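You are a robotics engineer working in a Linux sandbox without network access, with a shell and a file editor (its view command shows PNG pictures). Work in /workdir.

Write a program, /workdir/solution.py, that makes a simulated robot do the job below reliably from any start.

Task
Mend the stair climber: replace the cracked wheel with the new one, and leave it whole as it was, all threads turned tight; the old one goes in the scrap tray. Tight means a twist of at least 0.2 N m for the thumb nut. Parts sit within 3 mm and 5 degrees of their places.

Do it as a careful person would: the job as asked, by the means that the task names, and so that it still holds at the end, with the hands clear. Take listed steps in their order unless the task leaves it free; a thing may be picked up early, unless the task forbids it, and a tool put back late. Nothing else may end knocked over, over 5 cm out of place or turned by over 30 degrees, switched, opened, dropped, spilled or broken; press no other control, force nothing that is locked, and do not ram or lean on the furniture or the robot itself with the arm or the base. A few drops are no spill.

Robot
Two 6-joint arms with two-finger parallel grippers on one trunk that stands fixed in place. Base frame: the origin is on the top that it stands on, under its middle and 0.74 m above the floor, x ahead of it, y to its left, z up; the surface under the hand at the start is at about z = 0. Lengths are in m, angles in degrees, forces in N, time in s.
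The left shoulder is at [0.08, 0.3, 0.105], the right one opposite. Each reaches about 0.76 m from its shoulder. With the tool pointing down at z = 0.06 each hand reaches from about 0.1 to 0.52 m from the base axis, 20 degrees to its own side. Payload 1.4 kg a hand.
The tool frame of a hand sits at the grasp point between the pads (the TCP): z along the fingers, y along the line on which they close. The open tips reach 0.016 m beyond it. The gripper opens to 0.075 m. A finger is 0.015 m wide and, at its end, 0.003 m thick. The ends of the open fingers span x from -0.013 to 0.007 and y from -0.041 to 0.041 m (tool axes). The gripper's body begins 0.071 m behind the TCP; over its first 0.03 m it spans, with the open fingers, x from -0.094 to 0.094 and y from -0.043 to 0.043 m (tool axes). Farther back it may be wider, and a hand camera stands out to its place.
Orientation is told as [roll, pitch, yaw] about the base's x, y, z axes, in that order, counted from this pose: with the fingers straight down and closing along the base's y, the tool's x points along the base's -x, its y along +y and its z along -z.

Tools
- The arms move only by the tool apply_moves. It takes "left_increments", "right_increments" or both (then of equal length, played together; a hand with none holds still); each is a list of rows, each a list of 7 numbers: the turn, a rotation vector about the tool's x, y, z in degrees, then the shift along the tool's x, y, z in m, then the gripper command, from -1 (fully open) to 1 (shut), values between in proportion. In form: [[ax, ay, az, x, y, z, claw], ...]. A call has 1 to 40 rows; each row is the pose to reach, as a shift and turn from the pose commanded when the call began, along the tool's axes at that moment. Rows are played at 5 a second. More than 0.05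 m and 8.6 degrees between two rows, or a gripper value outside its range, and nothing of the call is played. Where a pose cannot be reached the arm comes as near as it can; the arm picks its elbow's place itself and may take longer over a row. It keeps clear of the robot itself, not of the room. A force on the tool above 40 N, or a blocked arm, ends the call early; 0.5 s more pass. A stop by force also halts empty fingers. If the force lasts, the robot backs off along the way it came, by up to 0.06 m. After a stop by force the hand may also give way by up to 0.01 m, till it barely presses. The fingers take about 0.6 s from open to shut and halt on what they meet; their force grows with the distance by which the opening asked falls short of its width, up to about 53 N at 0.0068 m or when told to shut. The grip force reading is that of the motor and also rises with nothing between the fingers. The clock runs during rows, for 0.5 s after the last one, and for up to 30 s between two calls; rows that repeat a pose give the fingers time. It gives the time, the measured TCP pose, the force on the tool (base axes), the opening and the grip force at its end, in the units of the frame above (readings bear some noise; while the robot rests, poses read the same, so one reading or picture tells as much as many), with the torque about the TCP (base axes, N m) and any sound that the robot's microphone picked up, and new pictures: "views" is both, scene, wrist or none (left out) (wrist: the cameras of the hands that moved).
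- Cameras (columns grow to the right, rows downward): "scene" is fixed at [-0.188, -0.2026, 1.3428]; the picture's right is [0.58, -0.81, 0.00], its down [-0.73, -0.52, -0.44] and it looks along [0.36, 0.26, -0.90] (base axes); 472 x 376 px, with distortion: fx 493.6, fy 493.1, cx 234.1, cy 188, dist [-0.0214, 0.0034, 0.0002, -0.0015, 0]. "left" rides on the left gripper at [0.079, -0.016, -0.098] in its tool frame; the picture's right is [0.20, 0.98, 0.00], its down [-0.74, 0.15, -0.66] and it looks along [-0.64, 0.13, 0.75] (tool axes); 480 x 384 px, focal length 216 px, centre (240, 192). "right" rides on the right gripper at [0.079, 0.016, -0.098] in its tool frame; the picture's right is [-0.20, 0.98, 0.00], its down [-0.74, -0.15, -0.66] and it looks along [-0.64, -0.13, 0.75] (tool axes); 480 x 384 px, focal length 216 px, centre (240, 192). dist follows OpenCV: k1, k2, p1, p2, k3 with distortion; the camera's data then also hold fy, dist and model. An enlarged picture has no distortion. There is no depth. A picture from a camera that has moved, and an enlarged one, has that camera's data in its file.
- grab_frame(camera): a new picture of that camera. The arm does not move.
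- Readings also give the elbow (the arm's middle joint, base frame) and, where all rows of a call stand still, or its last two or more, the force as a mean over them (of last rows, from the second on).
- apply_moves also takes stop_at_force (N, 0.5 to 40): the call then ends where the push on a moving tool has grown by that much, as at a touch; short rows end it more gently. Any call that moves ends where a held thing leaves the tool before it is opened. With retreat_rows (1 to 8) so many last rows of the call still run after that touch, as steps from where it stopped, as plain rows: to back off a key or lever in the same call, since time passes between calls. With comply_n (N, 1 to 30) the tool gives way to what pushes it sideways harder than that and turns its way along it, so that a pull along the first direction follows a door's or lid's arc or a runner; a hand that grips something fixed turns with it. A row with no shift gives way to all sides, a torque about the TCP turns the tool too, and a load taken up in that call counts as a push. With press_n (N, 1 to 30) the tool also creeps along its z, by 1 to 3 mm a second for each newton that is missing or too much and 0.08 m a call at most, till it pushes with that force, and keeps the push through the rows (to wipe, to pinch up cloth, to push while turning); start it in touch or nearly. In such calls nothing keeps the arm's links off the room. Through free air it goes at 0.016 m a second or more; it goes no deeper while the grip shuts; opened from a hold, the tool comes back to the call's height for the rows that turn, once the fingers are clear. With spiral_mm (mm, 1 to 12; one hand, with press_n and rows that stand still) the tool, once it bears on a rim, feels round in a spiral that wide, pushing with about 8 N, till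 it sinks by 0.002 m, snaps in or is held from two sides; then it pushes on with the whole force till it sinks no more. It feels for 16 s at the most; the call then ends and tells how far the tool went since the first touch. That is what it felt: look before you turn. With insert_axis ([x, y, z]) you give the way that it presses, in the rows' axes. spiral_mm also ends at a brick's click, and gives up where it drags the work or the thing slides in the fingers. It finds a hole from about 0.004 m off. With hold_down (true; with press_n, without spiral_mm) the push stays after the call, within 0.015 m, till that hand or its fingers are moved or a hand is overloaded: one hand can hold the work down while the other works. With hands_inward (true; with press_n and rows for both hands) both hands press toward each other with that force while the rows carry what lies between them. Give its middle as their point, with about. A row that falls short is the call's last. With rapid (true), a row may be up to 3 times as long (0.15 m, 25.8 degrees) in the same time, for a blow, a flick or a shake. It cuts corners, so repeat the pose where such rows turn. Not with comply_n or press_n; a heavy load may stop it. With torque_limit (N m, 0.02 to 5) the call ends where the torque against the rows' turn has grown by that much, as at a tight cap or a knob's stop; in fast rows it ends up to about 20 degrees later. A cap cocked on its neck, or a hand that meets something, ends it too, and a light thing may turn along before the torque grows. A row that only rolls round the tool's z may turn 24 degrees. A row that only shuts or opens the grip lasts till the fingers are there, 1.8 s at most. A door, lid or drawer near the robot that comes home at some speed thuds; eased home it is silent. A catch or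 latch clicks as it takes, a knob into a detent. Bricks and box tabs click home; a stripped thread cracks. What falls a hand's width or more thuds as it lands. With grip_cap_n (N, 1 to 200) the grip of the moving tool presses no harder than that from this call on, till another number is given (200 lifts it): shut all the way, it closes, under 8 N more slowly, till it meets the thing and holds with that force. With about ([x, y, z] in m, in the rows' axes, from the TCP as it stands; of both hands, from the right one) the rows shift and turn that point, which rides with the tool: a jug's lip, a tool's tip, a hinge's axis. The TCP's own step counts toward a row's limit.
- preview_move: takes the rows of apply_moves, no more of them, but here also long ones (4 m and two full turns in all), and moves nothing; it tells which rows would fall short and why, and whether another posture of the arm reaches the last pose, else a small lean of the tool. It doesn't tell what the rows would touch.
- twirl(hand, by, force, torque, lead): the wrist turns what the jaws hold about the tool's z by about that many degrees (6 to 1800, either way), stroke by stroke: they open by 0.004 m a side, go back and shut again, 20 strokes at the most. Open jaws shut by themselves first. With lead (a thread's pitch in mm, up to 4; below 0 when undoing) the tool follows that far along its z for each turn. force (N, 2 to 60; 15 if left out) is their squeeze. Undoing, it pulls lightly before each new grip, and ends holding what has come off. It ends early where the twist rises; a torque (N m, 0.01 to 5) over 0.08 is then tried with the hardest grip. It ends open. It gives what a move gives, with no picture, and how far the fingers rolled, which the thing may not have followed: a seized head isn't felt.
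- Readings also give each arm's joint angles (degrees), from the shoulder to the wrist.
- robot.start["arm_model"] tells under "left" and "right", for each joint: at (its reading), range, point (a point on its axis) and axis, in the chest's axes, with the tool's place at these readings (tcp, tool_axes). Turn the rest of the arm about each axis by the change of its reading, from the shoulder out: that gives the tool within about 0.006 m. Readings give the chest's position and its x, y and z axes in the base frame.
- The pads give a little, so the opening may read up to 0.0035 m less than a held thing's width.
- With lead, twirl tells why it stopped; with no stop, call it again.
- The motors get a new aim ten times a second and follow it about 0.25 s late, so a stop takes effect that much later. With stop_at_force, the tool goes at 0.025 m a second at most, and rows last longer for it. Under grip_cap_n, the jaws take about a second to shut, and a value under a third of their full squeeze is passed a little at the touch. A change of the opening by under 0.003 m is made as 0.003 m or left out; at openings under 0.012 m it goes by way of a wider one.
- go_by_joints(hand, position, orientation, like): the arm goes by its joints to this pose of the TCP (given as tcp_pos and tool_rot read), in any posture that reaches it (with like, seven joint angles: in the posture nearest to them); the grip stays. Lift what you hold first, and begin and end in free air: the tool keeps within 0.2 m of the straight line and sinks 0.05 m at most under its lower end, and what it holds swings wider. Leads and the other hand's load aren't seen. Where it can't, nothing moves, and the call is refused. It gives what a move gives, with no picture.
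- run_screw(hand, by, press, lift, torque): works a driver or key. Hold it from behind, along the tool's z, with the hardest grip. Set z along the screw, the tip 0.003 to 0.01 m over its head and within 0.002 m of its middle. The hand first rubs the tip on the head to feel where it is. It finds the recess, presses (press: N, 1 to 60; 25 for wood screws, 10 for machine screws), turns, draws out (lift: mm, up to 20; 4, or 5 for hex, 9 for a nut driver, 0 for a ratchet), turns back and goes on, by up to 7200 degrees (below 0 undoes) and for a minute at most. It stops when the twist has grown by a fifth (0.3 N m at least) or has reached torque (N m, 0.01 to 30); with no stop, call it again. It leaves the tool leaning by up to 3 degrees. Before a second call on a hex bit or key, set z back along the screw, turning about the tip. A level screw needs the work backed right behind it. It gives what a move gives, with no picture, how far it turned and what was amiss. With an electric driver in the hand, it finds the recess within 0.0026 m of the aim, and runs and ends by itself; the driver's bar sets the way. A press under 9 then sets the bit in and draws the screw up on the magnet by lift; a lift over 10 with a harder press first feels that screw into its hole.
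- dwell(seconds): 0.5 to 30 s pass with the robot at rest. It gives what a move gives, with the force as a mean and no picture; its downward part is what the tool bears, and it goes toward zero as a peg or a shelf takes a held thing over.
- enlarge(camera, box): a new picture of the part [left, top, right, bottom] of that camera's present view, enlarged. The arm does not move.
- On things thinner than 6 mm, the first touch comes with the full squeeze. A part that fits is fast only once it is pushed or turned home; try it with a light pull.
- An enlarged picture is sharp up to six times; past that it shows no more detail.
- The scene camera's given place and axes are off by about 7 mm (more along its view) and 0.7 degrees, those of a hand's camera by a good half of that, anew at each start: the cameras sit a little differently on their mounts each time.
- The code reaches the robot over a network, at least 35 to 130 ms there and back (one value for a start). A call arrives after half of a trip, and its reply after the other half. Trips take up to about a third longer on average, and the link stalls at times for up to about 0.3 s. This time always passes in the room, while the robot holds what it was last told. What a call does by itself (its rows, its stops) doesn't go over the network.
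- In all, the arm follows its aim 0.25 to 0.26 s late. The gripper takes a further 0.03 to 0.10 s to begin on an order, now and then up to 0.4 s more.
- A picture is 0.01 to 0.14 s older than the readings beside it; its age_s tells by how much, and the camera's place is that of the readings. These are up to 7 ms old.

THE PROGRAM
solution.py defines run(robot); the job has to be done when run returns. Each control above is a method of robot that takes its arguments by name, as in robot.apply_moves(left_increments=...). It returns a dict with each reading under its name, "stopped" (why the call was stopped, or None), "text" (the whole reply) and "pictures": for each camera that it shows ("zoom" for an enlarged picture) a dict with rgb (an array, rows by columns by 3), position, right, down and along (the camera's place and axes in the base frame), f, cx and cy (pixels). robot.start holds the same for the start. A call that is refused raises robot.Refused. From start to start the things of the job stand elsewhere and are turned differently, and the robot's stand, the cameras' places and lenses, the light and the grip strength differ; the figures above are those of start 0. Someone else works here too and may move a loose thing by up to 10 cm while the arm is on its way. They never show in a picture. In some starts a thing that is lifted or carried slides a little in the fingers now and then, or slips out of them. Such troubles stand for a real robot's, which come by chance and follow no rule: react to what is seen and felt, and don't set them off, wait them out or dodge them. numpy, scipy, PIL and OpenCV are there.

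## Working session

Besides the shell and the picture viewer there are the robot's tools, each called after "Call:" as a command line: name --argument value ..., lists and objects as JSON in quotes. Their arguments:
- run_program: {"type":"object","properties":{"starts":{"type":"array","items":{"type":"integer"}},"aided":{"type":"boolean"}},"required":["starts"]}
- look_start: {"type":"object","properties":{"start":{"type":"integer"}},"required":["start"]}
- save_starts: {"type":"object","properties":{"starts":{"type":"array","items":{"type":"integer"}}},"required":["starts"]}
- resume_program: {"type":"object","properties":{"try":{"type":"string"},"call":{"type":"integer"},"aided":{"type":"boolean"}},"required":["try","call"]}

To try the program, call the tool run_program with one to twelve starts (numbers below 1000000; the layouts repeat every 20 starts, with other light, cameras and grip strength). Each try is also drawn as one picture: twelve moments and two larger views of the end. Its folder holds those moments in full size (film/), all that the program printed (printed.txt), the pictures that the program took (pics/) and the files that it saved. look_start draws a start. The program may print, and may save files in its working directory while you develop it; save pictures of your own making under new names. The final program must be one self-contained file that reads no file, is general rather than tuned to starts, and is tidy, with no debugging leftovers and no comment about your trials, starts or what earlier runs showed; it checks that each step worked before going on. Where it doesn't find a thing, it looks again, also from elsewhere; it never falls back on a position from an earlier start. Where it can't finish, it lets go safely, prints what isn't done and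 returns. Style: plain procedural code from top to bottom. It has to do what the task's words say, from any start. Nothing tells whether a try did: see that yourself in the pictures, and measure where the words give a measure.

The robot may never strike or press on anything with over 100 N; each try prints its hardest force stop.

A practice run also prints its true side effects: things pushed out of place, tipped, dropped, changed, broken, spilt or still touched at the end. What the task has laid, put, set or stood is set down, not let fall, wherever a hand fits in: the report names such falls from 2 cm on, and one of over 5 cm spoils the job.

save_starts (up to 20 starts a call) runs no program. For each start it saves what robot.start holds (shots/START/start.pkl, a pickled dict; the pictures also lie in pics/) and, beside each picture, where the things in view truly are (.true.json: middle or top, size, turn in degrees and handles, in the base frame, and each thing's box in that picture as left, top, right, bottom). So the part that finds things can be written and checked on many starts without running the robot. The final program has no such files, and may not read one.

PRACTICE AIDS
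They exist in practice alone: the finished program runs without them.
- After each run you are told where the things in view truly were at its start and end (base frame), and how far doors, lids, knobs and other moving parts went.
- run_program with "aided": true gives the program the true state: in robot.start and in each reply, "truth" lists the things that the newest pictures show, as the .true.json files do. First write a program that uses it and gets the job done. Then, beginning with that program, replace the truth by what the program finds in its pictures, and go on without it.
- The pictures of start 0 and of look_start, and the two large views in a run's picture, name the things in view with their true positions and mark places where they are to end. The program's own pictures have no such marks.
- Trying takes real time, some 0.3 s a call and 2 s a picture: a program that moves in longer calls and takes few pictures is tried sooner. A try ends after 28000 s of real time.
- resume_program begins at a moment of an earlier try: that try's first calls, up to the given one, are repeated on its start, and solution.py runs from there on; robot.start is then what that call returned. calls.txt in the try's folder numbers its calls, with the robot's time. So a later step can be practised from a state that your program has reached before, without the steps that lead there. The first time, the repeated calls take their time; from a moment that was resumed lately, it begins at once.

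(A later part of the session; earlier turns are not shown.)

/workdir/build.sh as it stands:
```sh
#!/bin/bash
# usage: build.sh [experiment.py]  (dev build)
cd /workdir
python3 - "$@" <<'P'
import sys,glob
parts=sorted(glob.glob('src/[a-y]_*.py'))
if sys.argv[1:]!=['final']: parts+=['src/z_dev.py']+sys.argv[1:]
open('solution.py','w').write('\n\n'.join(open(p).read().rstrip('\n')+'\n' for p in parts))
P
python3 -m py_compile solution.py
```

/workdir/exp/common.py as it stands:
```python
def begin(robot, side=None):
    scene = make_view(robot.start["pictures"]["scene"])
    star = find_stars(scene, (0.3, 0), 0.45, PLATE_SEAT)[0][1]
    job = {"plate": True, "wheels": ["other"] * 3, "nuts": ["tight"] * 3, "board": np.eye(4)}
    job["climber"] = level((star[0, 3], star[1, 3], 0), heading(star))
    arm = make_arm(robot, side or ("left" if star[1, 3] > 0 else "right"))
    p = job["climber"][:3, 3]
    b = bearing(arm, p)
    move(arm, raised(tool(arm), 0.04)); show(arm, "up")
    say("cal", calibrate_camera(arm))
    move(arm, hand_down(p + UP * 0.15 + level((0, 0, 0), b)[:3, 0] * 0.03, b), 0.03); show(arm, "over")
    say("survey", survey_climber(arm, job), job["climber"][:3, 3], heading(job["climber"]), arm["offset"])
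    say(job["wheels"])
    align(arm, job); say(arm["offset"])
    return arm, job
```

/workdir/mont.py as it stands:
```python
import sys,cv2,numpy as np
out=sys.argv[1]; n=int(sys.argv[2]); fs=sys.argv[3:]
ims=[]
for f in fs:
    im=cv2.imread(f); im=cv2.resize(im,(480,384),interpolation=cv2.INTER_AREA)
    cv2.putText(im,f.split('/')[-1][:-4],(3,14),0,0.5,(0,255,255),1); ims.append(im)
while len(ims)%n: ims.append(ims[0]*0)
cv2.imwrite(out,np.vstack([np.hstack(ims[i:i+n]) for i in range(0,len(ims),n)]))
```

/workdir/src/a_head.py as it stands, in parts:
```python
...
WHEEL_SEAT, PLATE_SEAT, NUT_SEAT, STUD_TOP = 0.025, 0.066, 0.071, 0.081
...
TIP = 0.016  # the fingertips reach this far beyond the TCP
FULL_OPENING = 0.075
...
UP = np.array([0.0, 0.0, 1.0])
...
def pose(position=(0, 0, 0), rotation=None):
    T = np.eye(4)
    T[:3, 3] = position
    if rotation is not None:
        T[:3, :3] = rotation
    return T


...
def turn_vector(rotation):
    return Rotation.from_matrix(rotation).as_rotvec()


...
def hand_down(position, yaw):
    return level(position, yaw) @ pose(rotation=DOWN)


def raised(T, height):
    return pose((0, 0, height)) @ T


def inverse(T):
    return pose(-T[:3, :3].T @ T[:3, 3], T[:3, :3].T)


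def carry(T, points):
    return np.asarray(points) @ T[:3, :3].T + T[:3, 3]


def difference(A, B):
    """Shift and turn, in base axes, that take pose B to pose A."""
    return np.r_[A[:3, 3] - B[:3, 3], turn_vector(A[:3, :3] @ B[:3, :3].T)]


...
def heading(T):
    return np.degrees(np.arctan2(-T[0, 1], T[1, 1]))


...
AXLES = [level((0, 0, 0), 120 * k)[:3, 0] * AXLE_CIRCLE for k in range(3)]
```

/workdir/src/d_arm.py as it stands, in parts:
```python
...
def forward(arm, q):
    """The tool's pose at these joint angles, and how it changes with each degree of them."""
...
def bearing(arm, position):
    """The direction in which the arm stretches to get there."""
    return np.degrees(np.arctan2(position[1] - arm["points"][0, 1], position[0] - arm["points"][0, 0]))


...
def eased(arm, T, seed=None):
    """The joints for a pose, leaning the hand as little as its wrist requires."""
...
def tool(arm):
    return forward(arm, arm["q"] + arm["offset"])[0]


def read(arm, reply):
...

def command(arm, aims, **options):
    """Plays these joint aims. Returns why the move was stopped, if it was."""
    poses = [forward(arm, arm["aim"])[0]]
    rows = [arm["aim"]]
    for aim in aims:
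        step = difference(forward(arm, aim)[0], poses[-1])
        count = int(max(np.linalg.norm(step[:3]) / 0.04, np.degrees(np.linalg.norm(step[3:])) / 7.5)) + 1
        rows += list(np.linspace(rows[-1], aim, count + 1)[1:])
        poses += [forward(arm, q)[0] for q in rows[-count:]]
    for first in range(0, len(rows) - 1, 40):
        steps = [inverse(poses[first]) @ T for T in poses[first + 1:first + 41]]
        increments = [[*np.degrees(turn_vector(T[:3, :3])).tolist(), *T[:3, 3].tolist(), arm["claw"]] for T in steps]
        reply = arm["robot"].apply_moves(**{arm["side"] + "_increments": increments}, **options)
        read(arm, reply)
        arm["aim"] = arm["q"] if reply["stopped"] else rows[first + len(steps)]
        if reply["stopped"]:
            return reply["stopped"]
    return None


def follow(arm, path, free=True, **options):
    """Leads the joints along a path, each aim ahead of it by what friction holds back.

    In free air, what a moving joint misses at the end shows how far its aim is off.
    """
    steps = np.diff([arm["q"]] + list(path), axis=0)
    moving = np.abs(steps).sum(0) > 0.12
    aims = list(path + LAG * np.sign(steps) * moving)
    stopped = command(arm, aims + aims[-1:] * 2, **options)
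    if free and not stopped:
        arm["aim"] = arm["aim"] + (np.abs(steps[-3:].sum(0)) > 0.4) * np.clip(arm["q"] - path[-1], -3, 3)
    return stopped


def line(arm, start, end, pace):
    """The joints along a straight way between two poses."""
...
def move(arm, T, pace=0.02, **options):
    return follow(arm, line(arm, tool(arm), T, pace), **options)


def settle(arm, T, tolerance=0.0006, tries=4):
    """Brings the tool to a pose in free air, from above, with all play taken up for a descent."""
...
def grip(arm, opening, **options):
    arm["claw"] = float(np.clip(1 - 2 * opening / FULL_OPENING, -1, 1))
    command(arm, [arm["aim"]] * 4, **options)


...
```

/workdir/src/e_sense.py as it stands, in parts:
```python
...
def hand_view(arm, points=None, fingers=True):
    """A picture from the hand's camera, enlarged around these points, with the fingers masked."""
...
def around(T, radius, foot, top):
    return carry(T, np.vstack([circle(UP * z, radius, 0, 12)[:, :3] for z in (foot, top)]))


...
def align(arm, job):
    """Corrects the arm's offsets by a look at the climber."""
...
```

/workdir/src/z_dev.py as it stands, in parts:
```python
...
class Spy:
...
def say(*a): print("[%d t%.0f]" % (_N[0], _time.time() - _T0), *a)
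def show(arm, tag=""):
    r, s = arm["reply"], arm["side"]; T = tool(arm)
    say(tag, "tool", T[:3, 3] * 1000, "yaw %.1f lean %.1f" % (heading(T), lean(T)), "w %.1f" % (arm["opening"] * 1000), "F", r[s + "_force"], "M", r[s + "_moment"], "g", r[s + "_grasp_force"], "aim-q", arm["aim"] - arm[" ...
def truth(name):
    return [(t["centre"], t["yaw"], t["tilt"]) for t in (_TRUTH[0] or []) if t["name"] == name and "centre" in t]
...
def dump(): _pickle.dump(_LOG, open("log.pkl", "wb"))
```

View /workdir/tmp/m.png

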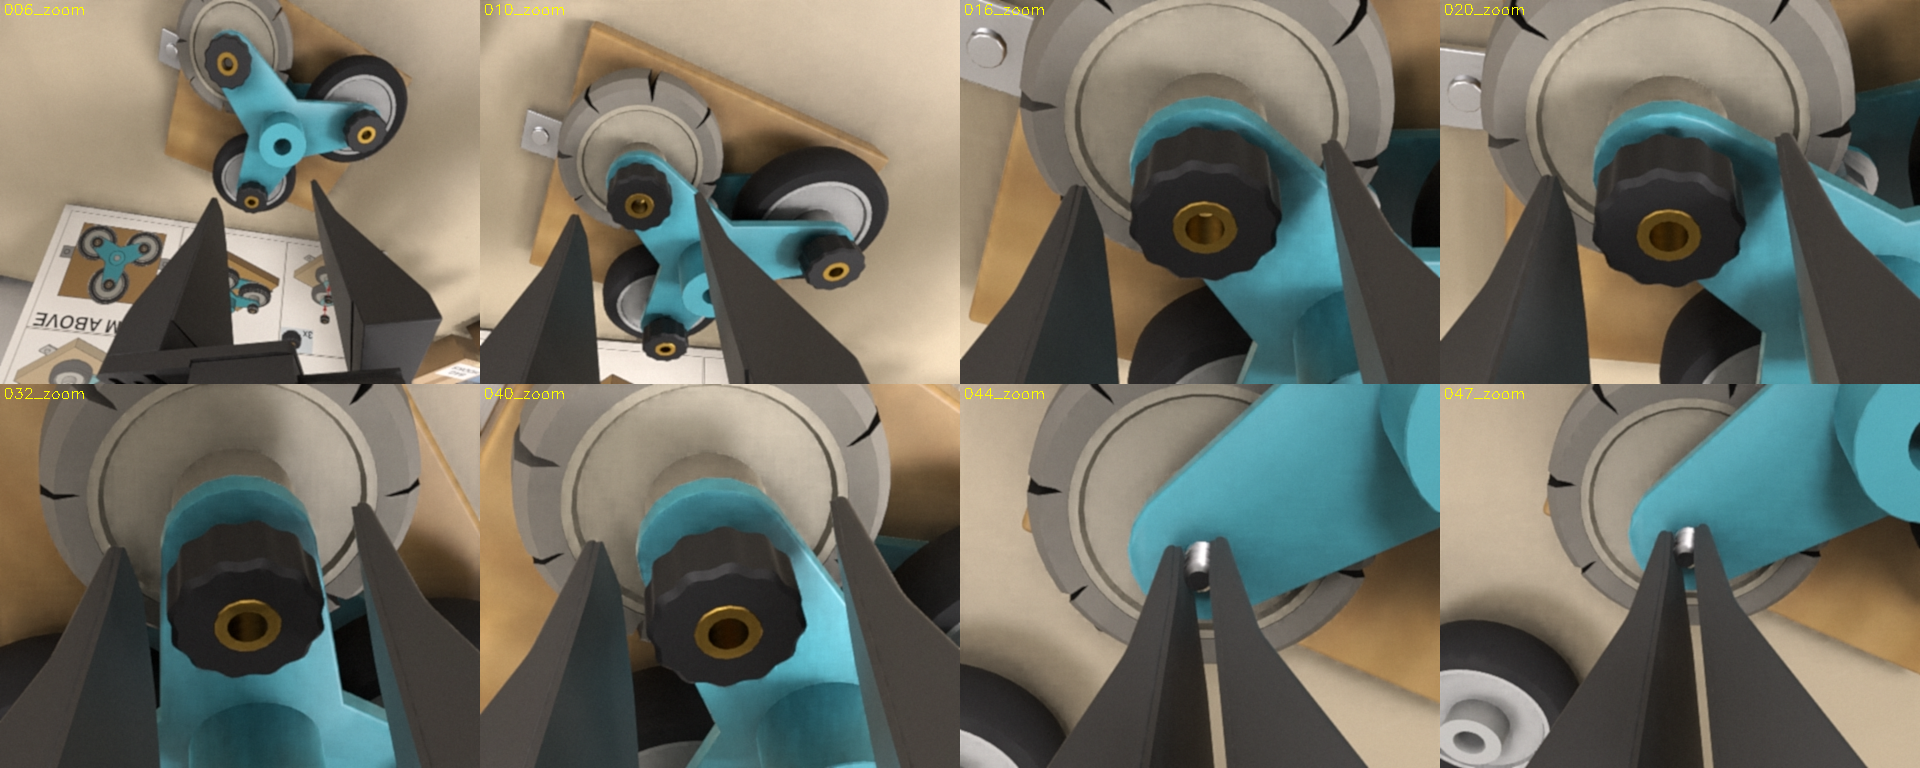

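```bash
cd /workdir && python3 - <<'P'
s=open('src/d_arm.py').read()
old=s[s.index('def command('):s.index('def follow(')]
new='''def command(arm, aims, opening=None, **options):
    """Sets the fingers, if told to, and plays these joint aims. Returns why the move was stopped, if it was."""
    if opening is not None:
        arm["claw"] = float(np.clip(1 - 2 * opening / FULL_OPENING, -1, 1))
        aims = [arm["aim"]] + list(aims)
    longest_turn = 24 if options.get("rapid") else 7.5
    rows, poses = [arm["aim"]], [forward(arm, arm["aim"])[0]]
    for aim in aims:
        step = difference(forward(arm, aim)[0], poses[-1])
        count = int(max(np.linalg.norm(step[:3]) / 0.04, np.degrees(np.linalg.norm(step[3:])) / longest_turn)) + 1
        rows += list(np.linspace(rows[-1], aim, count + 1)[1:])
        poses += [forward(arm, q)[0] for q in rows[-count:]]
    for first in range(0, len(rows) - 1, 40):
        steps = [inverse(poses[first]) @ T for T in poses[first + 1:first + 41]]
        increments = [np.r_[np.degrees(turn_vector(T[:3, :3])), T[:3, 3], arm["claw"]].round(6).tolist() for T in steps]
        reply = arm["robot"].apply_moves(**{arm["side"] + "_increments": increments}, **options)
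        read(arm, reply)
        arm["aim"] = arm["q"] if reply["stopped"] else rows[first + len(steps)]
        if reply["stopped"]:
            return reply["stopped"]
    return None


'''
s=s.replace(old,new)
s=s.replace('''    arm["claw"] = float(np.clip(1 - 2 * opening / FULL_OPENING, -1, 1))
    command(arm, [arm["aim"]] * 4, **options)''','''    command(arm, [], opening, **options)''')
open('src/d_arm.py','w').write(s)
P
cat > exp/e2.py <<'EOF'
def roll_path(arm, centre, yaws, rises):
    path, seed = [], None
    for yaw, rise in zip(yaws, rises):
        seed = eased(arm, hand_down(centre + UP * rise, yaw), seed); path.append(seed)
    return path
def nuts(): return [t for t in truth("thumb nut") if t[0][2] != 0.078 or t[1] != -90]
def run(robot):
    robot = Spy(robot)
    arm, job = begin(robot)
    k = job["axle"]
    nut = carry(job["climber"], AXLES[k] + UP * NUT_SEAT)
    b = bearing(arm, nut)
    c = nut + UP * (TIP + 0.003)
    T = hand_down(c, b - 110)
    move(arm, raised(T, 0.022), opening=0.042); show(arm, "hover"); align(arm, job)
    settle(arm, raised(T, 0.018)); align(arm, job); say(arm["offset"])
    follow(arm, line(arm, tool(arm), T, 0.004)); align(arm, job); show(arm, "seen"); say("want", c * 1000)
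    job["nuts"][k] = "other"
    grip(arm, 0.0); show(arm, "gripped")
    for i in range(5):
        follow(arm, roll_path(arm, c, [b - 110 + 2 * (i + 1)], [0]), free=False); show(arm, "break"); say(nuts())
    off0 = arm["offset"].copy()
    for i in range(16):
        z0 = tool(arm)[2, 3]
        yaws = np.linspace(heading(tool(arm)), b + 110, 12)[1:]
        follow(arm, roll_path(arm, c, yaws, np.linspace(0, 0.006, 11)), free=False, opening=0.0, rapid=True); show(arm, "turned"); say(nuts(), "rose %.1f" % (1000 * (tool(arm)[2, 3] - z0)))
        if i in (0, 5): align(arm, job); show(arm, "seen"); say(arm["offset"]); arm["offset"] = off0.copy()
        if tool(arm)[2, 3] - z0 > 0.0035: break
        c = c + UP * 0.0006
        yaws = np.linspace(b + 110, b - 110, 12)[1:]
        follow(arm, roll_path(arm, c, yaws, yaws * 0), opening=0.042, rapid=True); show(arm, "back"); say(nuts())
        if i in (0, 5): align(arm, job); show(arm, "seen"); off0 = arm["offset"].copy()
    hand_view(arm, around(pose(nut), 0.03, 0, 0.03))
    move(arm, raised(tool(arm), 0.015), 0.005); show(arm, "lifted")
    hand_view(arm, around(pose(nut), 0.03, 0, 0.04)); say(nuts())
    dump()
EOF
./build.sh exp/common.py exp/e2.py
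```

```text
(no output)
```

Call:
run_program --starts '[4,0,13]' --aided true

```text
start 4: the program ran to its end; ended at 102 s after 47 calls; force stops 0; side effects: sw nut is still touched; picture: runs/013_start4/film.png
truly, at the start (base frame, m): wheel middle [0.275, -0.266, 0.02], turned 58.0 degrees; wheel middle [0.389, -0.09, 0.045], turned -90.0 degrees; wheel middle [0.308, -0.043, 0.045], turned -90.0 degrees; star plate middle [0.348, -0.09, 0.08], turned -90.0 degrees; thumb nut middle [0.389, -0.09, 0.078], turned -90.0 degrees; thumb nut middle [0.308, -0.043, 0.078], turned -90.0 degrees; thumb nut middle [0.308, -0.137, 0.078], turned -90.0 degrees; cracked wheel middle [0.308, -0.137, 0.045], turned -90.0 degrees; scrap tray top [0.33, -0.425, 0.004], turned -90.0 degrees; scrap tray middle [0.33, -0.425, 0.018], turned -90.0 degrees; stock carton middle [0.475, 0.475, 0.025], turned -91.0 degrees; stock carton middle [0.285, 0.475, 0.025], turned -89.0 degrees; leaflet middle [0.59, -0.049, 0.133], turned -76.0 degrees; stock carton middle [0.665, 0.475, 0.025], turned -89.0 degrees; stock carton middle [0.475, -0.655, 0.025], turned -89.0 degrees; stock carton middle [0.285, -0.655, 0.025], turned -91.0 degrees
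truly, at the end (base frame, m): wheel middle [0.275, -0.266, 0.02], turned 58.0 degrees; wheel middle [0.389, -0.09, 0.045], turned -90.0 degrees; wheel middle [0.308, -0.043, 0.045], turned -90.0 degrees; star plate middle [0.349, -0.09, 0.08], turned -90.0 degrees; thumb nut middle [0.389, -0.09, 0.078], turned -90.0 degrees; thumb nut middle [0.308, -0.043, 0.078], turned -90.0 degrees; thumb nut middle [0.314, -0.138, 0.102], turned -65.0 degrees; cracked wheel middle [0.308, -0.137, 0.045], turned -90.0 degrees; scrap tray top [0.33, -0.425, 0.004], turned -90.0 degrees; stock carton middle [0.475, 0.475, 0.025], turned -91.0 degrees; stock carton middle [0.285, 0.475, 0.025], turned -89.0 degrees; leaflet middle [0.59, -0.049, 0.133], turned -76.0 degrees; scrap tray middle [0.33, -0.425, 0.018], turned -90.0 degrees; stock carton middle [0.665, 0.475, 0.025], turned -89.0 degrees
 support 0.80 [1.59 1.37 0.67] [ 0.46 -0.22 -0.05]
[35 t92] seen tool [ 297.8  -139.02   93.64] yaw 142.2 lean 0.8 w 24.7 F [-0.6, 1.5, -0.7] M [0.48, -0.55, -0.08] g 52.3 aim-q [-0.16 -1.53  0.4   0.36  1.37 -2.03] t 70.9
[35 t92] [ 0.01  0.4   0.03  2.87  1.52 -0.22]
[36 t95] back tool [ 298.77 -140.34   93.3 ] yaw -75.9 lean 0.5 w 41.7 F [2.6, 1.2, 1.8] M [0.0, 0.09, 0.07] g 0.0 aim-q [ 0.4  -0.9   0.8  -0.65  0.3   0.55] t 74.7
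[36 t95] [([0.308, -0.137, 0.082], 138.0, 0)]
[37 t95]   fit support 0.93 [-0.13 -0.13  0.4 ] [-0.06 -0.09 -0.  ]
[37 t95] seen tool [ 299.05 -140.3    92.88] yaw -75.9 lean 0.5 w 41.7 F [2.6, 1.2, 1.8] M [0.0, 0.09, 0.07] g 0.0 aim-q [ 0.4  -0.9   0.8  -0.65  0.3   0.55] t 74.7
[38 t99] turned tool [ 299.37 -138.46   93.65] yaw 141.9 lean 0.7 w 24.6 F [-1.2, 1.0, 0.5] M [0.53, -0.44, -0.02] g 52.7 aim-q [-0.16 -1.48  0.15  0.74  1.28 -2.32] t 78.4
[38 t99] [([0.308, -0.137, 0.083], -3.0, 0)] rose 0.8
[39 t102] back tool [ 299.2  -139.91   94.02] yaw -76.3 lean 0.5 w 41.6 F [3.3, 0.8, 0.9] M [-0.01, 0.05, 0.04] g 0.0 aim-q [ 0.4  -0.9   0.8  -0.65  0.3   0.55] t 82.0
[39 t102] [([0.308, -0.137, 0.083], -3.0, 0)]
[40 t106] turned tool [ 299.45 -138.24   94.98] yaw 142.3 lean 1.0 w 24.1 F [-0.7, 1.0, -0.3] M [0.32, -0.32, -0.06] g 52.2 aim-q [-0.   -1.76  0.66  0.14  1.55 -1.77] t 85.8
[40 t106] [([0.308, -0.137, 0.083], -144.0, 0)] rose 1.0
[41 t108] back tool [ 298.66 -140.5    94.4 ] yaw -76.1 lean 0.6 w 42.1 F [2.7, 0.9, 1.8] M [0.01, 0.02, 0.03] g 0.1 aim-q [ 0.4  -0.9   0.8  -0.65  0.41  0.55] t 89.4
[41 t108] [([0.308, -0.137, 0.083], -143.0, 0)]
[42 t112] turned tool [ 298.98 -137.85   95.84] yaw 142.0 lean 0.9 w 24.6 F [-0.9, 0.8, 0.0] M [0.42, -0.49, -0.06] g 51.9 aim-q [-0.18 -1.49  0.42  0.44  1.48 -2.25] t 93.0
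[42 t112] [([0.308, -0.137, 0.084], 74.0, 0)] rose 1.4
[43 t114] back tool [ 300.09 -140.39   96.35] yaw -76.1 lean 0.4 w 41.6 F [1.8, 1.0, 1.3] M [0.01, 0.04, 0.04] g 0.2 aim-q [ 0.4  -0.9   0.8  -0.65  0.24  0.55] t 96.6
[43 t114] [([0.308, -0.137, 0.084], 75.0, 0)]
[44 t118] turned tool [ 304.11 -137.7   101.62] yaw 142.9 lean 1.4 w 24.8 F [1.3, 1.1, 0.5] M [0.06, 0.01, -0.04] g 51.6 aim-q [-0.08 -0.91  0.77  0.79  0.45 -1.2 ] t 100.2
[44 t118] [([0.314, -0.137, 0.089], -66.0, 2)] rose 5.3
[46 t121] lifted tool [ 304.16 -138.51  114.61] yaw 143.1 lean 1.4 w 24.8 F [-1.0, 0.5, -1.4] M [0.02, -0.05, 0.02] g 51.9 aim-q [ 0.15 -0.79 -0.8   0.65  0.03  0.35] t 102.1
[47 t121] [([0.314, -0.138, 0.102], -65.0, 2)]

start 0: the program ran to its end; ended at 104 s after 47 calls; force stops 0; side effects: sw nut is still touched; picture: runs/013_start0/film.png
truly, at the start (base frame, m): wheel middle [0.15, 0.097, 0.02], turned 31.0 degrees; wheel middle [0.389, 0.21, 0.045], turned -90.0 degrees; wheel middle [0.308, 0.257, 0.045], turned -90.0 degrees; star plate middle [0.348, 0.21, 0.08], turned -90.0 degrees; thumb nut middle [0.389, 0.21, 0.078], turned -90.0 degrees; thumb nut middle [0.308, 0.257, 0.078], turned -90.0 degrees; thumb nut middle [0.308, 0.163, 0.078], turned -90.0 degrees; cracked wheel middle [0.308, 0.163, 0.045], turned -90.0 degrees; scrap tray top [0.33, -0.125, 0.004], turned -90.0 degrees; stock carton middle [0.475, -0.355, 0.025], turned -89.0 degrees; stock carton middle [0.285, -0.355, 0.025], turned -91.0 degrees; scrap tray middle [0.33, -0.125, 0.018], turned -90.0 degrees; stock carton middle [0.665, -0.355, 0.025], turned -91.0 degrees; leaflet middle [0.645, 0.123, 0.133], turned -91.0 degrees
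truly, at the end (base frame, m): wheel middle [0.15, 0.097, 0.02], turned 31.0 degrees; wheel middle [0.389, 0.21, 0.045], turned -90.0 degrees; wheel middle [0.308, 0.257, 0.045], turned -90.0 degrees; star plate middle [0.349, 0.21, 0.08], turned -90.0 degrees; thumb nut middle [0.389, 0.21, 0.078], turned -90.0 degrees; thumb nut middle [0.308, 0.257, 0.078], turned -90.0 degrees; thumb nut middle [0.297, 0.167, 0.103], turned -64.0 degrees; cracked wheel middle [0.308, 0.163, 0.045], turned -90.0 degrees; scrap tray top [0.33, -0.125, 0.004], turned -90.0 degrees; stock carton middle [0.475, -0.355, 0.025], turned -89.0 degrees; stock carton middle [0.285, -0.355, 0.025], turned -91.0 degrees; scrap tray middle [0.33, -0.125, 0.018], turned -90.0 degrees; stock carton middle [0.665, -0.355, 0.025], turned -91.0 degrees; leaflet middle [0.645, 0.123, 0.133], turned -91.0 degrees
.0, 0)] rose 0.6
[35 t96]   fit support 0.80 [ 5.85 -0.75 -1.12] [-0.12  0.91 -0.54]
[35 t96] seen tool [291.69 151.15  94.75] yaw 76.9 lean 2.3 w 24.8 F [4.6, -1.9, 0.4] M [0.15, -0.12, -0.03] g 53.1 aim-q [-0.33 -1.89  0.81  2.54 -0.55  1.22] t 72.4
[35 t96] [ 1.99  2.02 -0.74  4.23 -0.38  2.01]
[36 t99] back tool [293.75 155.92  94.35] yaw -141.9 lean 0.7 w 41.7 F [2.9, -1.7, 1.0] M [0.01, 0.03, 0.02] g 0.1 aim-q [-0.4  -0.9   0.8  -0.65 -0.1  -0.55] t 76.3
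[36 t99] [([0.308, 0.163, 0.082], 142.0, 0)]
[37 t99]   fit support 0.96 [-0.03 -0.61 -0.02] [-0.07 -0.06 -0.09]
[37 t99] seen tool [293.95 156.39  94.34] yaw -141.8 lean 0.7 w 41.7 F [2.9, -1.7, 1.0] M [0.01, 0.03, 0.02] g 0.1 aim-q [-0.4  -0.9   0.8  -0.65 -0.1  -0.55] t 76.3
[38 t104] turned tool [298.74 151.22  94.61] yaw 76.0 lean 1.9 w 24.5 F [3.8, -3.5, 0.7] M [0.18, -0.06, -0.08] g 53.6 aim-q [-0.49 -1.81  0.76  2.64 -0.98  1.43] t 80.1
[38 t104] [([0.308, 0.163, 0.083], -2.0, 0)] rose 0.3
[39 t107] back tool [293.48 155.42  95.47] yaw -142.4 lean 0.9 w 42.5 F [1.2, -2.0, 1.2] M [0.05, 0.04, 0.06] g 0.2 aim-q [-0.4  -0.9   0.8  -0.65 -0.23 -0.55] t 83.9
[39 t107] [([0.308, 0.163, 0.083], -1.0, 0)]
[40 t111] turned tool [298.97 152.18  95.2 ] yaw 76.1 lean 2.1 w 24.9 F [4.1, -2.7, -0.1] M [0.16, 0.0, -0.09] g 52.2 aim-q [-0.31 -1.48  0.43  2.95 -1.02  1.52] t 87.5
[40 t111] [([0.308, 0.163, 0.083], -143.0, 0)] rose -0.3
[41 t114] back tool [294.06 154.7   94.5 ] yaw -142.3 lean 0.8 w 41.9 F [1.3, -2.3, 0.7] M [0.01, 0.03, 0.03] g 0.1 aim-q [-0.4  -0.9   0.8  -0.65 -0.11 -0.55] t 91.2
[41 t114] [([0.308, 0.163, 0.083], -142.0, 0)]
[42 t118] turned tool [299.06 152.18  94.99] yaw 76.5 lean 1.7 w 24.8 F [4.1, -3.1, 0.1] M [0.15, -0.03, -0.05] g 53.4 aim-q [-0.26 -2.11  0.88  2.42 -0.94  1.24] t 94.8
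[42 t118] [([0.308, 0.163, 0.084], 77.0, 0)] rose 0.5
[43 t121] back tool [294.89 155.35  96.18] yaw -142.0 lean 0.9 w 41.8 F [2.2, -1.6, -0.1] M [0.0, 0.03, 0.01] g 0.0 aim-q [-0.4  -0.9   0.8  -0.65 -0.24 -0.55] t 98.5
[43 t121] [([0.308, 0.163, 0.084], 77.0, 0)]
[44 t125] turned tool [290.75 154.08 102.06] yaw 75.9 lean 1.2 w 24.5 F [1.4, -1.2, 0.5] M [0.06, -0.03, -0.04] g 52.9 aim-q [-0.38 -0.71  0.96  0.41 -0.59  1.68] t 102.1
[44 t125] [([0.298, 0.166, 0.09], -64.0, 1)] rose 5.9
[46 t128] lifted tool [289.06 153.61 115.83] yaw 75.8 lean 1.4 w 24.4 F [-0.1, -0.7, -1.8] M [-0.03, -0.03, 0.03] g 53.2 aim-q [-0.35 -0.94 -0.8   0.65 -0.17 -0.24] t 104.1
[47 t129] [([0.297, 0.167, 0.103], -64.0, 2)]

start 13: the program crashed; ended at 8 s after 6 calls; force stops 0; side effects: none; picture: runs/013_start13/film.png
truly, at the start (base frame, m): wheel middle [0.396, -0.007, 0.02], turned -1.0 degrees; wheel middle [0.268, 0.07, 0.045], turned -45.0 degrees; wheel middle [0.178, 0.046, 0.045], turned -45.0 degrees; star plate middle [0.239, 0.041, 0.08], turned -45.0 degrees; thumb nut middle [0.268, 0.07, 0.078], turned -45.0 degrees; thumb nut middle [0.178, 0.046, 0.078], turned -45.0 degrees; thumb nut middle [0.244, -0.02, 0.078], turned -45.0 degrees; cracked wheel middle [0.244, -0.02, 0.045], turned -45.0 degrees; scrap tray top [0.463, -0.209, 0.004], turned -45.0 degrees; scrap tray middle [0.463, -0.209, 0.018], turned -45.0 degrees; stock carton middle [0.594, -0.403, 0.025], turned -46.0 degrees; stock carton middle [0.064, 0.665, 0.025], turned -44.0 degrees; stock carton middle [-0.071, 0.53, 0.025], turned -46.0 degrees; stock carton middle [0.728, -0.269, 0.025], turned -44.0 degrees; leaflet middle [0.487, 0.179, 0.133], turned -52.0 degrees
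truly, at the end (base frame, m): wheel middle [0.396, -0.007, 0.02], turned -1.0 degrees; wheel middle [0.268, 0.07, 0.045], turned -45.0 degrees; wheel middle [0.178, 0.046, 0.045], turned -45.0 degrees; star plate middle [0.239, 0.041, 0.08], turned -45.0 degrees; thumb nut middle [0.268, 0.07, 0.078], turned -45.0 degrees; thumb nut middle [0.178, 0.046, 0.078], turned -45.0 degrees; thumb nut middle [0.244, -0.02, 0.078], turned -45.0 degrees; cracked wheel middle [0.244, -0.02, 0.045], turned -45.0 degrees; scrap tray top [0.463, -0.209, 0.004], turned -45.0 degrees; scrap tray middle [0.463, -0.209, 0.018], turned -45.0 degrees; stock carton middle [0.594, -0.403, 0.025], turned -46.0 degrees; leaflet middle [0.487, 0.179, 0.133], turned -52.0 degrees; stock carton middle [0.728, -0.269, 0.025], turned -44.0 degrees
[1 t2] up tool [237.5 457.4 155.5] yaw 0.7 lean 0.7 w 74.9 F [-2.3, -2.3, -1.5] M [0.03, -0.03, 0.0] g 0.1 aim-q [-0.12  0.91 -0.8   0.65 -0.03 -0.22] t 2.0
[3 t4] cal True
[4 t7] over tool [266.7  -4.2 150.3] yaw -55.7 lean 4.6 w 50.2 F [-2.3, 4.4, -2.7] M [-0.01, 0.06, -0.01] g 0.0 aim-q [ 0.4   0.9  -0.8  -0.65  0.59 -0.55] t 7.3
[5 t9]   fit support 0.76 [1.02 3.92 2.81] [ 1.61  2.46 -3.04]
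[5 t9]   fit support 0.98 [ 0.01 -0.4  -0.33] [-0.25  0.02  0.02]
[5 t9]   fit support 0.87 [-0.04 -0.26 -0.31] [-0.15  0.06  0.04]
[5 t9]   fit support 0.78 [-0.04 -0.26 -0.3 ] [-0.15  0.05  0.05]
[5 t9] survey False [0.25 0.02 0.  ] 44.0 [0. 0. 0. 0. 0. 0.]
[5 t9] ['other', 'other', 'other']
[6 t10]   fit support 0.09 [ 0.13  8.33 -1.19] [-1.3   0.26 -0.09]
[6 t10]   fit support 0.97 [-21.78  23.47   2.5 ] [1.43 2.41 0.97]
[6 t10] [ 0.45  4.33 -6.95  0.08  1.14 -0.65]
Traceback (most recent call last):
  File "solution.py", line 808, in run
    k = job["axle"]
        ~~~^^^^^^^^
KeyError: 'axle'
```

```bash
cd /workdir; sed -n '9,200p' runs/013_start4/printed.txt | cut -c1-190 | sed 's/aim-q//; s/tool//'
```

```text
[5 t7] ['sound', 'sound', 'cracked']
[6 t8]   fit support 0.94 [-0.03  0.02 -0.1 ] [-0.02 -0.02 -0.  ]
[6 t8] [-0.09  0.37 -0.3   3.1   1.38 -0.14]
[7 t13] hover  [ 300.58 -140.4   111.41] yaw -76.1 lean 0.3 w 42.0 F [2.3, 1.3, 1.3] M [-0.04, 0.02, 0.04] g 0.0  [-0.4  -0.9   0.8  -0.65 -0.72  0.55] t 11.5
[8 t14]   fit support 0.94 [-0.61 -0.6   0.97] [-0.16  0.23 -0.34]
[13 t23]   fit support 0.92 [-1.68  1.42 -0.81] [-0.07  0.1   0.34]
[13 t23] [-0.51  0.23 -0.02  2.57  1.31 -0.57]
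[15 t25]   fit support 0.93 [-0.41  0.45  0.21] [0.07 0.02 0.04]
[15 t25] seen  [ 298.78 -140.67   89.51] yaw -76.3 lean 0.2 w 42.0 F [0.8, -0.2, 1.4] M [-0.01, 0.05, 0.04] g 0.0  [ 0.56  0.85  0.8  -0.65  0.1   0.05] t 24.0
[15 t25] want [ 298.86 -139.59   90.  ]
[16 t28] gripped  [ 299.1  -140.48   89.3 ] yaw -76.2 lean 0.2 w 24.2 F [0.9, -2.4, 3.9] M [0.17, 0.3, 0.03] g 52.0  [ 0.48  0.84  0.78 -0.54 -0.03 -0.03] t 25.6
[17 t30] break  [ 299.47 -140.78   89.38] yaw -74.7 lean 0.3 w 24.2 F [-3.1, -1.6, -0.8] M [-0.08, 0.11, -0.09] g 51.6  [ 0.2   0.7  -0.71 -0.2  -0.1  -0.99] t 26.8
[17 t30] [([0.308, -0.137, 0.078], -89.0, 0)]
[18 t32] break  [ 299.49 -140.61   89.31] yaw -72.6 lean 0.3 w 24.2 F [-3.4, -2.6, -0.4] M [0.09, -0.16, -0.17] g 51.8  [ 0.48  0.86 -0.87 -0.63 -0.26 -1.01] t 28.0
[18 t32] [([0.308, -0.137, 0.078], -87.0, 0)]
[19 t35] break  [ 299.47 -140.81   89.39] yaw -70.8 lean 0.3 w 24.2 F [-2.1, -1.2, 0.2] M [-0.01, 0.19, -0.1] g 51.3  [ 0.17  0.79 -0.8  -0.12 -0.75 -1.12] t 29.2
[19 t35] [([0.308, -0.137, 0.078], -85.0, 0)]
[20 t38] break  [ 299.4  -140.44   89.34] yaw -68.3 lean 0.3 w 24.1 F [-3.5, -2.7, -1.7] M [-0.04, -0.38, -0.11] g 51.4  [ 0.45  0.81 -0.81  0.   -0.86 -0.74] t 30.4
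[20 t38] [([0.308, -0.137, 0.078], -82.0, 0)]
[21 t40] break  [ 299.59 -140.65   89.31] yaw -66.6 lean 0.3 w 24.1 F [-4.9, -3.3, -0.4] M [0.22, -0.3, -0.12] g 51.7  [ 0.09  0.8  -0.81 -0.03 -0.88 -1.  ] t 31.5
[21 t40] [([0.308, -0.137, 0.078], -81.0, 0)]
[22 t47] turned  [ 300.5  -139.44   91.08] yaw 142.6 lean 0.2 w 24.1 F [0.5, -0.5, -1.5] M [0.37, -0.48, -0.11] g 52.2  [-0.16 -1.45  0.26  0.55  0.73 -1.66] t 34.9
[22 t47] [([0.308, -0.137, 0.079], 128.0, 0)] rose 1.8
[23 t48]   fit support 0.82 [3.29 0.4  1.16] [ 0.53 -0.35 -0.12]
[23 t48] seen  [ 297.86 -139.06   90.53] yaw 142.7 lean 0.5 w 24.1 F [0.5, -0.5, -1.5] M [0.37, -0.48, -0.11] g 52.2  [-0.16 -1.45  0.26  0.55  0.73 -1.66] t 34.9
[23 t48] [-0.04  0.46 -0.1   3.04  1.53 -0.19]
[24 t52] back  [ 298.58 -138.45   89.94] yaw -75.3 lean 0.3 w 42.1 F [2.2, 1.4, 1.0] M [0.03, 0.06, 0.01] g 0.1  [ 0.4  -0.9   0.8  -0.65  0.45  0.55] t 38.6
[24 t52] [([0.308, -0.137, 0.079], 129.0, 0)]
[25 t53]   fit support 0.90 [ 1.53 -1.73  0.57] [-0.03 -0.06 -0.16]
[25 t53] seen  [ 297.26 -136.84   89.37] yaw -75.2 lean 0.3 w 42.1 F [2.2, 1.4, 1.0] M [0.03, 0.06, 0.01] g 0.1  [ 0.4  -0.9   0.8  -0.65  0.45  0.55] t 38.6
[26 t59] turned  [ 301.62 -140.35   90.6 ] yaw 141.6 lean 0.4 w 24.7 F [0.6, 2.0, 0.0] M [0.35, -0.43, -0.09] g 51.9  [ 0.16 -1.45  0.01  1.06  0.21 -2.29] t 42.3
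[26 t59] [([0.308, -0.137, 0.08], -15.0, 0)] rose 1.2
[27 t63] back  [ 299.28 -139.84   91.3 ] yaw -76.0 lean 0.2 w 41.7 F [2.8, 2.2, 0.7] M [0.03, 0.06, 0.02] g 0.0  [ 0.4  -0.9   0.8  -0.65  0.41  0.55] t 45.9
[27 t63] [([0.308, -0.137, 0.08], -15.0, 0)]
[28 t71] turned  [ 299.19 -138.38   92.31] yaw 141.7 lean 0.7 w 24.7 F [-0.7, 1.7, 0.6] M [0.45, -0.49, -0.06] g 52.0  [-0.2  -1.44  0.34  0.55  1.27 -2.57] t 49.5
[28 t71] [([0.308, -0.137, 0.08], -157.0, 0)] rose 1.0
[29 t73] back  [ 298.98 -140.22   92.33] yaw -76.2 lean 0.4 w 41.7 F [2.5, 2.0, 1.1] M [-0.01, 0.02, 0.02] g 0.0  [ 0.4  -0.9   0.8  -0.65  0.44  0.55] t 52.9
[29 t73] [([0.308, -0.137, 0.08], -157.0, 0)]
[30 t79] turned  [ 299.38 -138.57   93.01] yaw 142.0 lean 0.7 w 24.3 F [-0.1, 1.6, -1.9] M [0.45, -0.42, -0.1] g 51.3  [-0.13 -1.48  0.42  0.41  1.27 -2.2 ] t 56.5
[30 t79] [([0.308, -0.137, 0.081], 63.0, 0)] rose 0.7
[31 t81] back  [ 299.26 -140.13   91.78] yaw -76.0 lean 0.4 w 42.3 F [3.5, 1.0, 0.5] M [-0.01, 0.05, 0.02] g 0.0  [ 0.4  -0.9   0.8  -0.65  0.4   0.55] t 60.1
[31 t81] [([0.308, -0.137, 0.081], 63.0, 0)]
[32 t85] turned  [ 298.99 -138.48   93.18] yaw 142.1 lean 0.8 w 24.3 F [0.9, 0.9, -0.7] M [0.44, -0.48, -0.08] g 51.7  [-0.18 -1.25  0.08  0.71  1.31 -2.15] t 63.7
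[32 t85] [([0.308, -0.137, 0.081], -80.0, 0)] rose 1.4
[33 t88] back  [ 299.09 -140.23   92.54] yaw -76.4 lean 0.5 w 42.3 F [2.8, 1.1, 0.8] M [0.03, 0.06, 0.01] g 0.0  [ 0.4  -0.9   0.8  -0.65  0.33  0.55] t 67.3
[33 t88] [([0.308, -0.137, 0.081], -81.0, 0)]
[34 t91] turned  [ 298.99 -138.37   93.83] yaw 142.2 lean 0.8 w 24.7 F [-0.6, 1.5, -0.7] M [0.48, -0.55, -0.08] g 52.3  [-0.16 -1.53  0.4   0.36  1.37 -2.03] t 70.9
[34 t91] [([0.308, -0.137, 0.082], 138.0, 0)] rose 1.3
[35 t92]   fit support 0.80 [1.59 1.37 0.67] [ 0.46 -0.22 -0.05]
[35 t92] seen  [ 297.8  -139.02   93.64] yaw 142.2 lean 0.8 w 24.7 F [-0.6, 1.5, -0.7] M [0.48, -0.55, -0.08] g 52.3  [-0.16 -1.53  0.4   0.36  1.37 -2.03] t 70.9
[35 t92] [ 0.01  0.4   0.03  2.87  1.52 -0.22]
[36 t95] back  [ 298.77 -140.34   93.3 ] yaw -75.9 lean 0.5 w 41.7 F [2.6, 1.2, 1.8] M [0.0, 0.09, 0.07] g 0.0  [ 0.4  -0.9   0.8  -0.65  0.3   0.55] t 74.7
[36 t95] [([0.308, -0.137, 0.082], 138.0, 0)]
[37 t95]   fit support 0.93 [-0.13 -0.13  0.4 ] [-0.06 -0.09 -0.  ]
[37 t95] seen  [ 299.05 -140.3    92.88] yaw -75.9 lean 0.5 w 41.7 F [2.6, 1.2, 1.8] M [0.0, 0.09, 0.07] g 0.0  [ 0.4  -0.9   0.8  -0.65  0.3   0.55] t 74.7
[38 t99] turned  [ 299.37 -138.46   93.65] yaw 141.9 lean 0.7 w 24.6 F [-1.2, 1.0, 0.5] M [0.53, -0.44, -0.02] g 52.7  [-0.16 -1.48  0.15  0.74  1.28 -2.32] t 78.4
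[38 t99] [([0.308, -0.137, 0.083], -3.0, 0)] rose 0.8
[39 t102] back  [ 299.2  -139.91   94.02] yaw -76.3 lean 0.5 w 41.6 F [3.3, 0.8, 0.9] M [-0.01, 0.05, 0.04] g 0.0  [ 0.4  -0.9   0.8  -0.65  0.3   0.55] t 82.0
[39 t102] [([0.308, -0.137, 0.083], -3.0, 0)]
[40 t106] turned  [ 299.45 -138.24   94.98] yaw 142.3 lean 1.0 w 24.1 F [-0.7, 1.0, -0.3] M [0.32, -0.32, -0.06] g 52.2  [-0.   -1.76  0.66  0.14  1.55 -1.77] t 85.8
[40 t106] [([0.308, -0.137, 0.083], -144.0, 0)] rose 1.0
[41 t108] back  [ 298.66 -140.5    94.4 ] yaw -76.1 lean 0.6 w 42.1 F [2.7, 0.9, 1.8] M [0.01, 0.02, 0.03] g 0.1  [ 0.4  -0.9   0.8  -0.65  0.41  0.55] t 89.4
[41 t108] [([0.308, -0.137, 0.083], -143.0, 0)]
[42 t112] turned  [ 298.98 -137.85   95.84] yaw 142.0 lean 0.9 w 24.6 F [-0.9, 0.8, 0.0] M [0.42, -0.49, -0.06] g 51.9  [-0.18 -1.49  0.42  0.44  1.48 -2.25] t 93.0
[42 t112] [([0.308, -0.137, 0.084], 74.0, 0)] rose 1.4
[43 t114] back  [ 300.09 -140.39   96.35] yaw -76.1 lean 0.4 w 41.6 F [1.8, 1.0, 1.3] M [0.01, 0.04, 0.04] g 0.2  [ 0.4  -0.9   0.8  -0.65  0.24  0.55] t 96.6
[43 t114] [([0.308, -0.137, 0.084], 75.0, 0)]
[44 t118] turned  [ 304.11 -137.7   101.62] yaw 142.9 lean 1.4 w 24.8 F [1.3, 1.1, 0.5] M [0.06, 0.01, -0.04] g 51.6  [-0.08 -0.91  0.77  0.79  0.45 -1.2 ] t 100.2
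[44 t118] [([0.314, -0.137, 0.089], -66.0, 2)] rose 5.3
[46 t121] lifted  [ 304.16 -138.51  114.61] yaw 143.1 lean 1.4 w 24.8 F [-1.0, 0.5, -1.4] M [0.02, -0.05, 0.02] g 51.9  [ 0.15 -0.79 -0.8   0.65  0.03  0.35] t 102.1
[47 t121] [([0.314, -0.138, 0.102], -65.0, 2)]
```

```bash
cd /workdir && python3 mont.py tmp/m.png 4 runs/013_start13/fit_005_2.jpg $(ls runs/013_start4/pics/*zoom.png | tail -2) runs/012_start4/film.png; ls runs/012_start4/film; python3 - <<'P'
import cv2,numpy as np
ims=[cv2.resize(cv2.imread('/workdir/shots/%d/pics/000_scene.png'%i),(378,301),interpolation=cv2.INTER_AREA) for i in range(20)]
for i,m in enumerate(ims): cv2.putText(m,str(i),(4,18),0,0.6,(0,255,255),2)
cv2.imwrite('/workdir/tmp/s.png',np.vstack([np.hstack(ims[i:i+5]) for i in range(0,20,5)]))
P
```

```text
00_0s.png
01_6s.png
02_13s.png
03_54s.png
04_105s.png
05_143s.png
06_143s.png
07_177s.png
08_214s.png
09_251s.png
10_290s.png
11_292s.png
```

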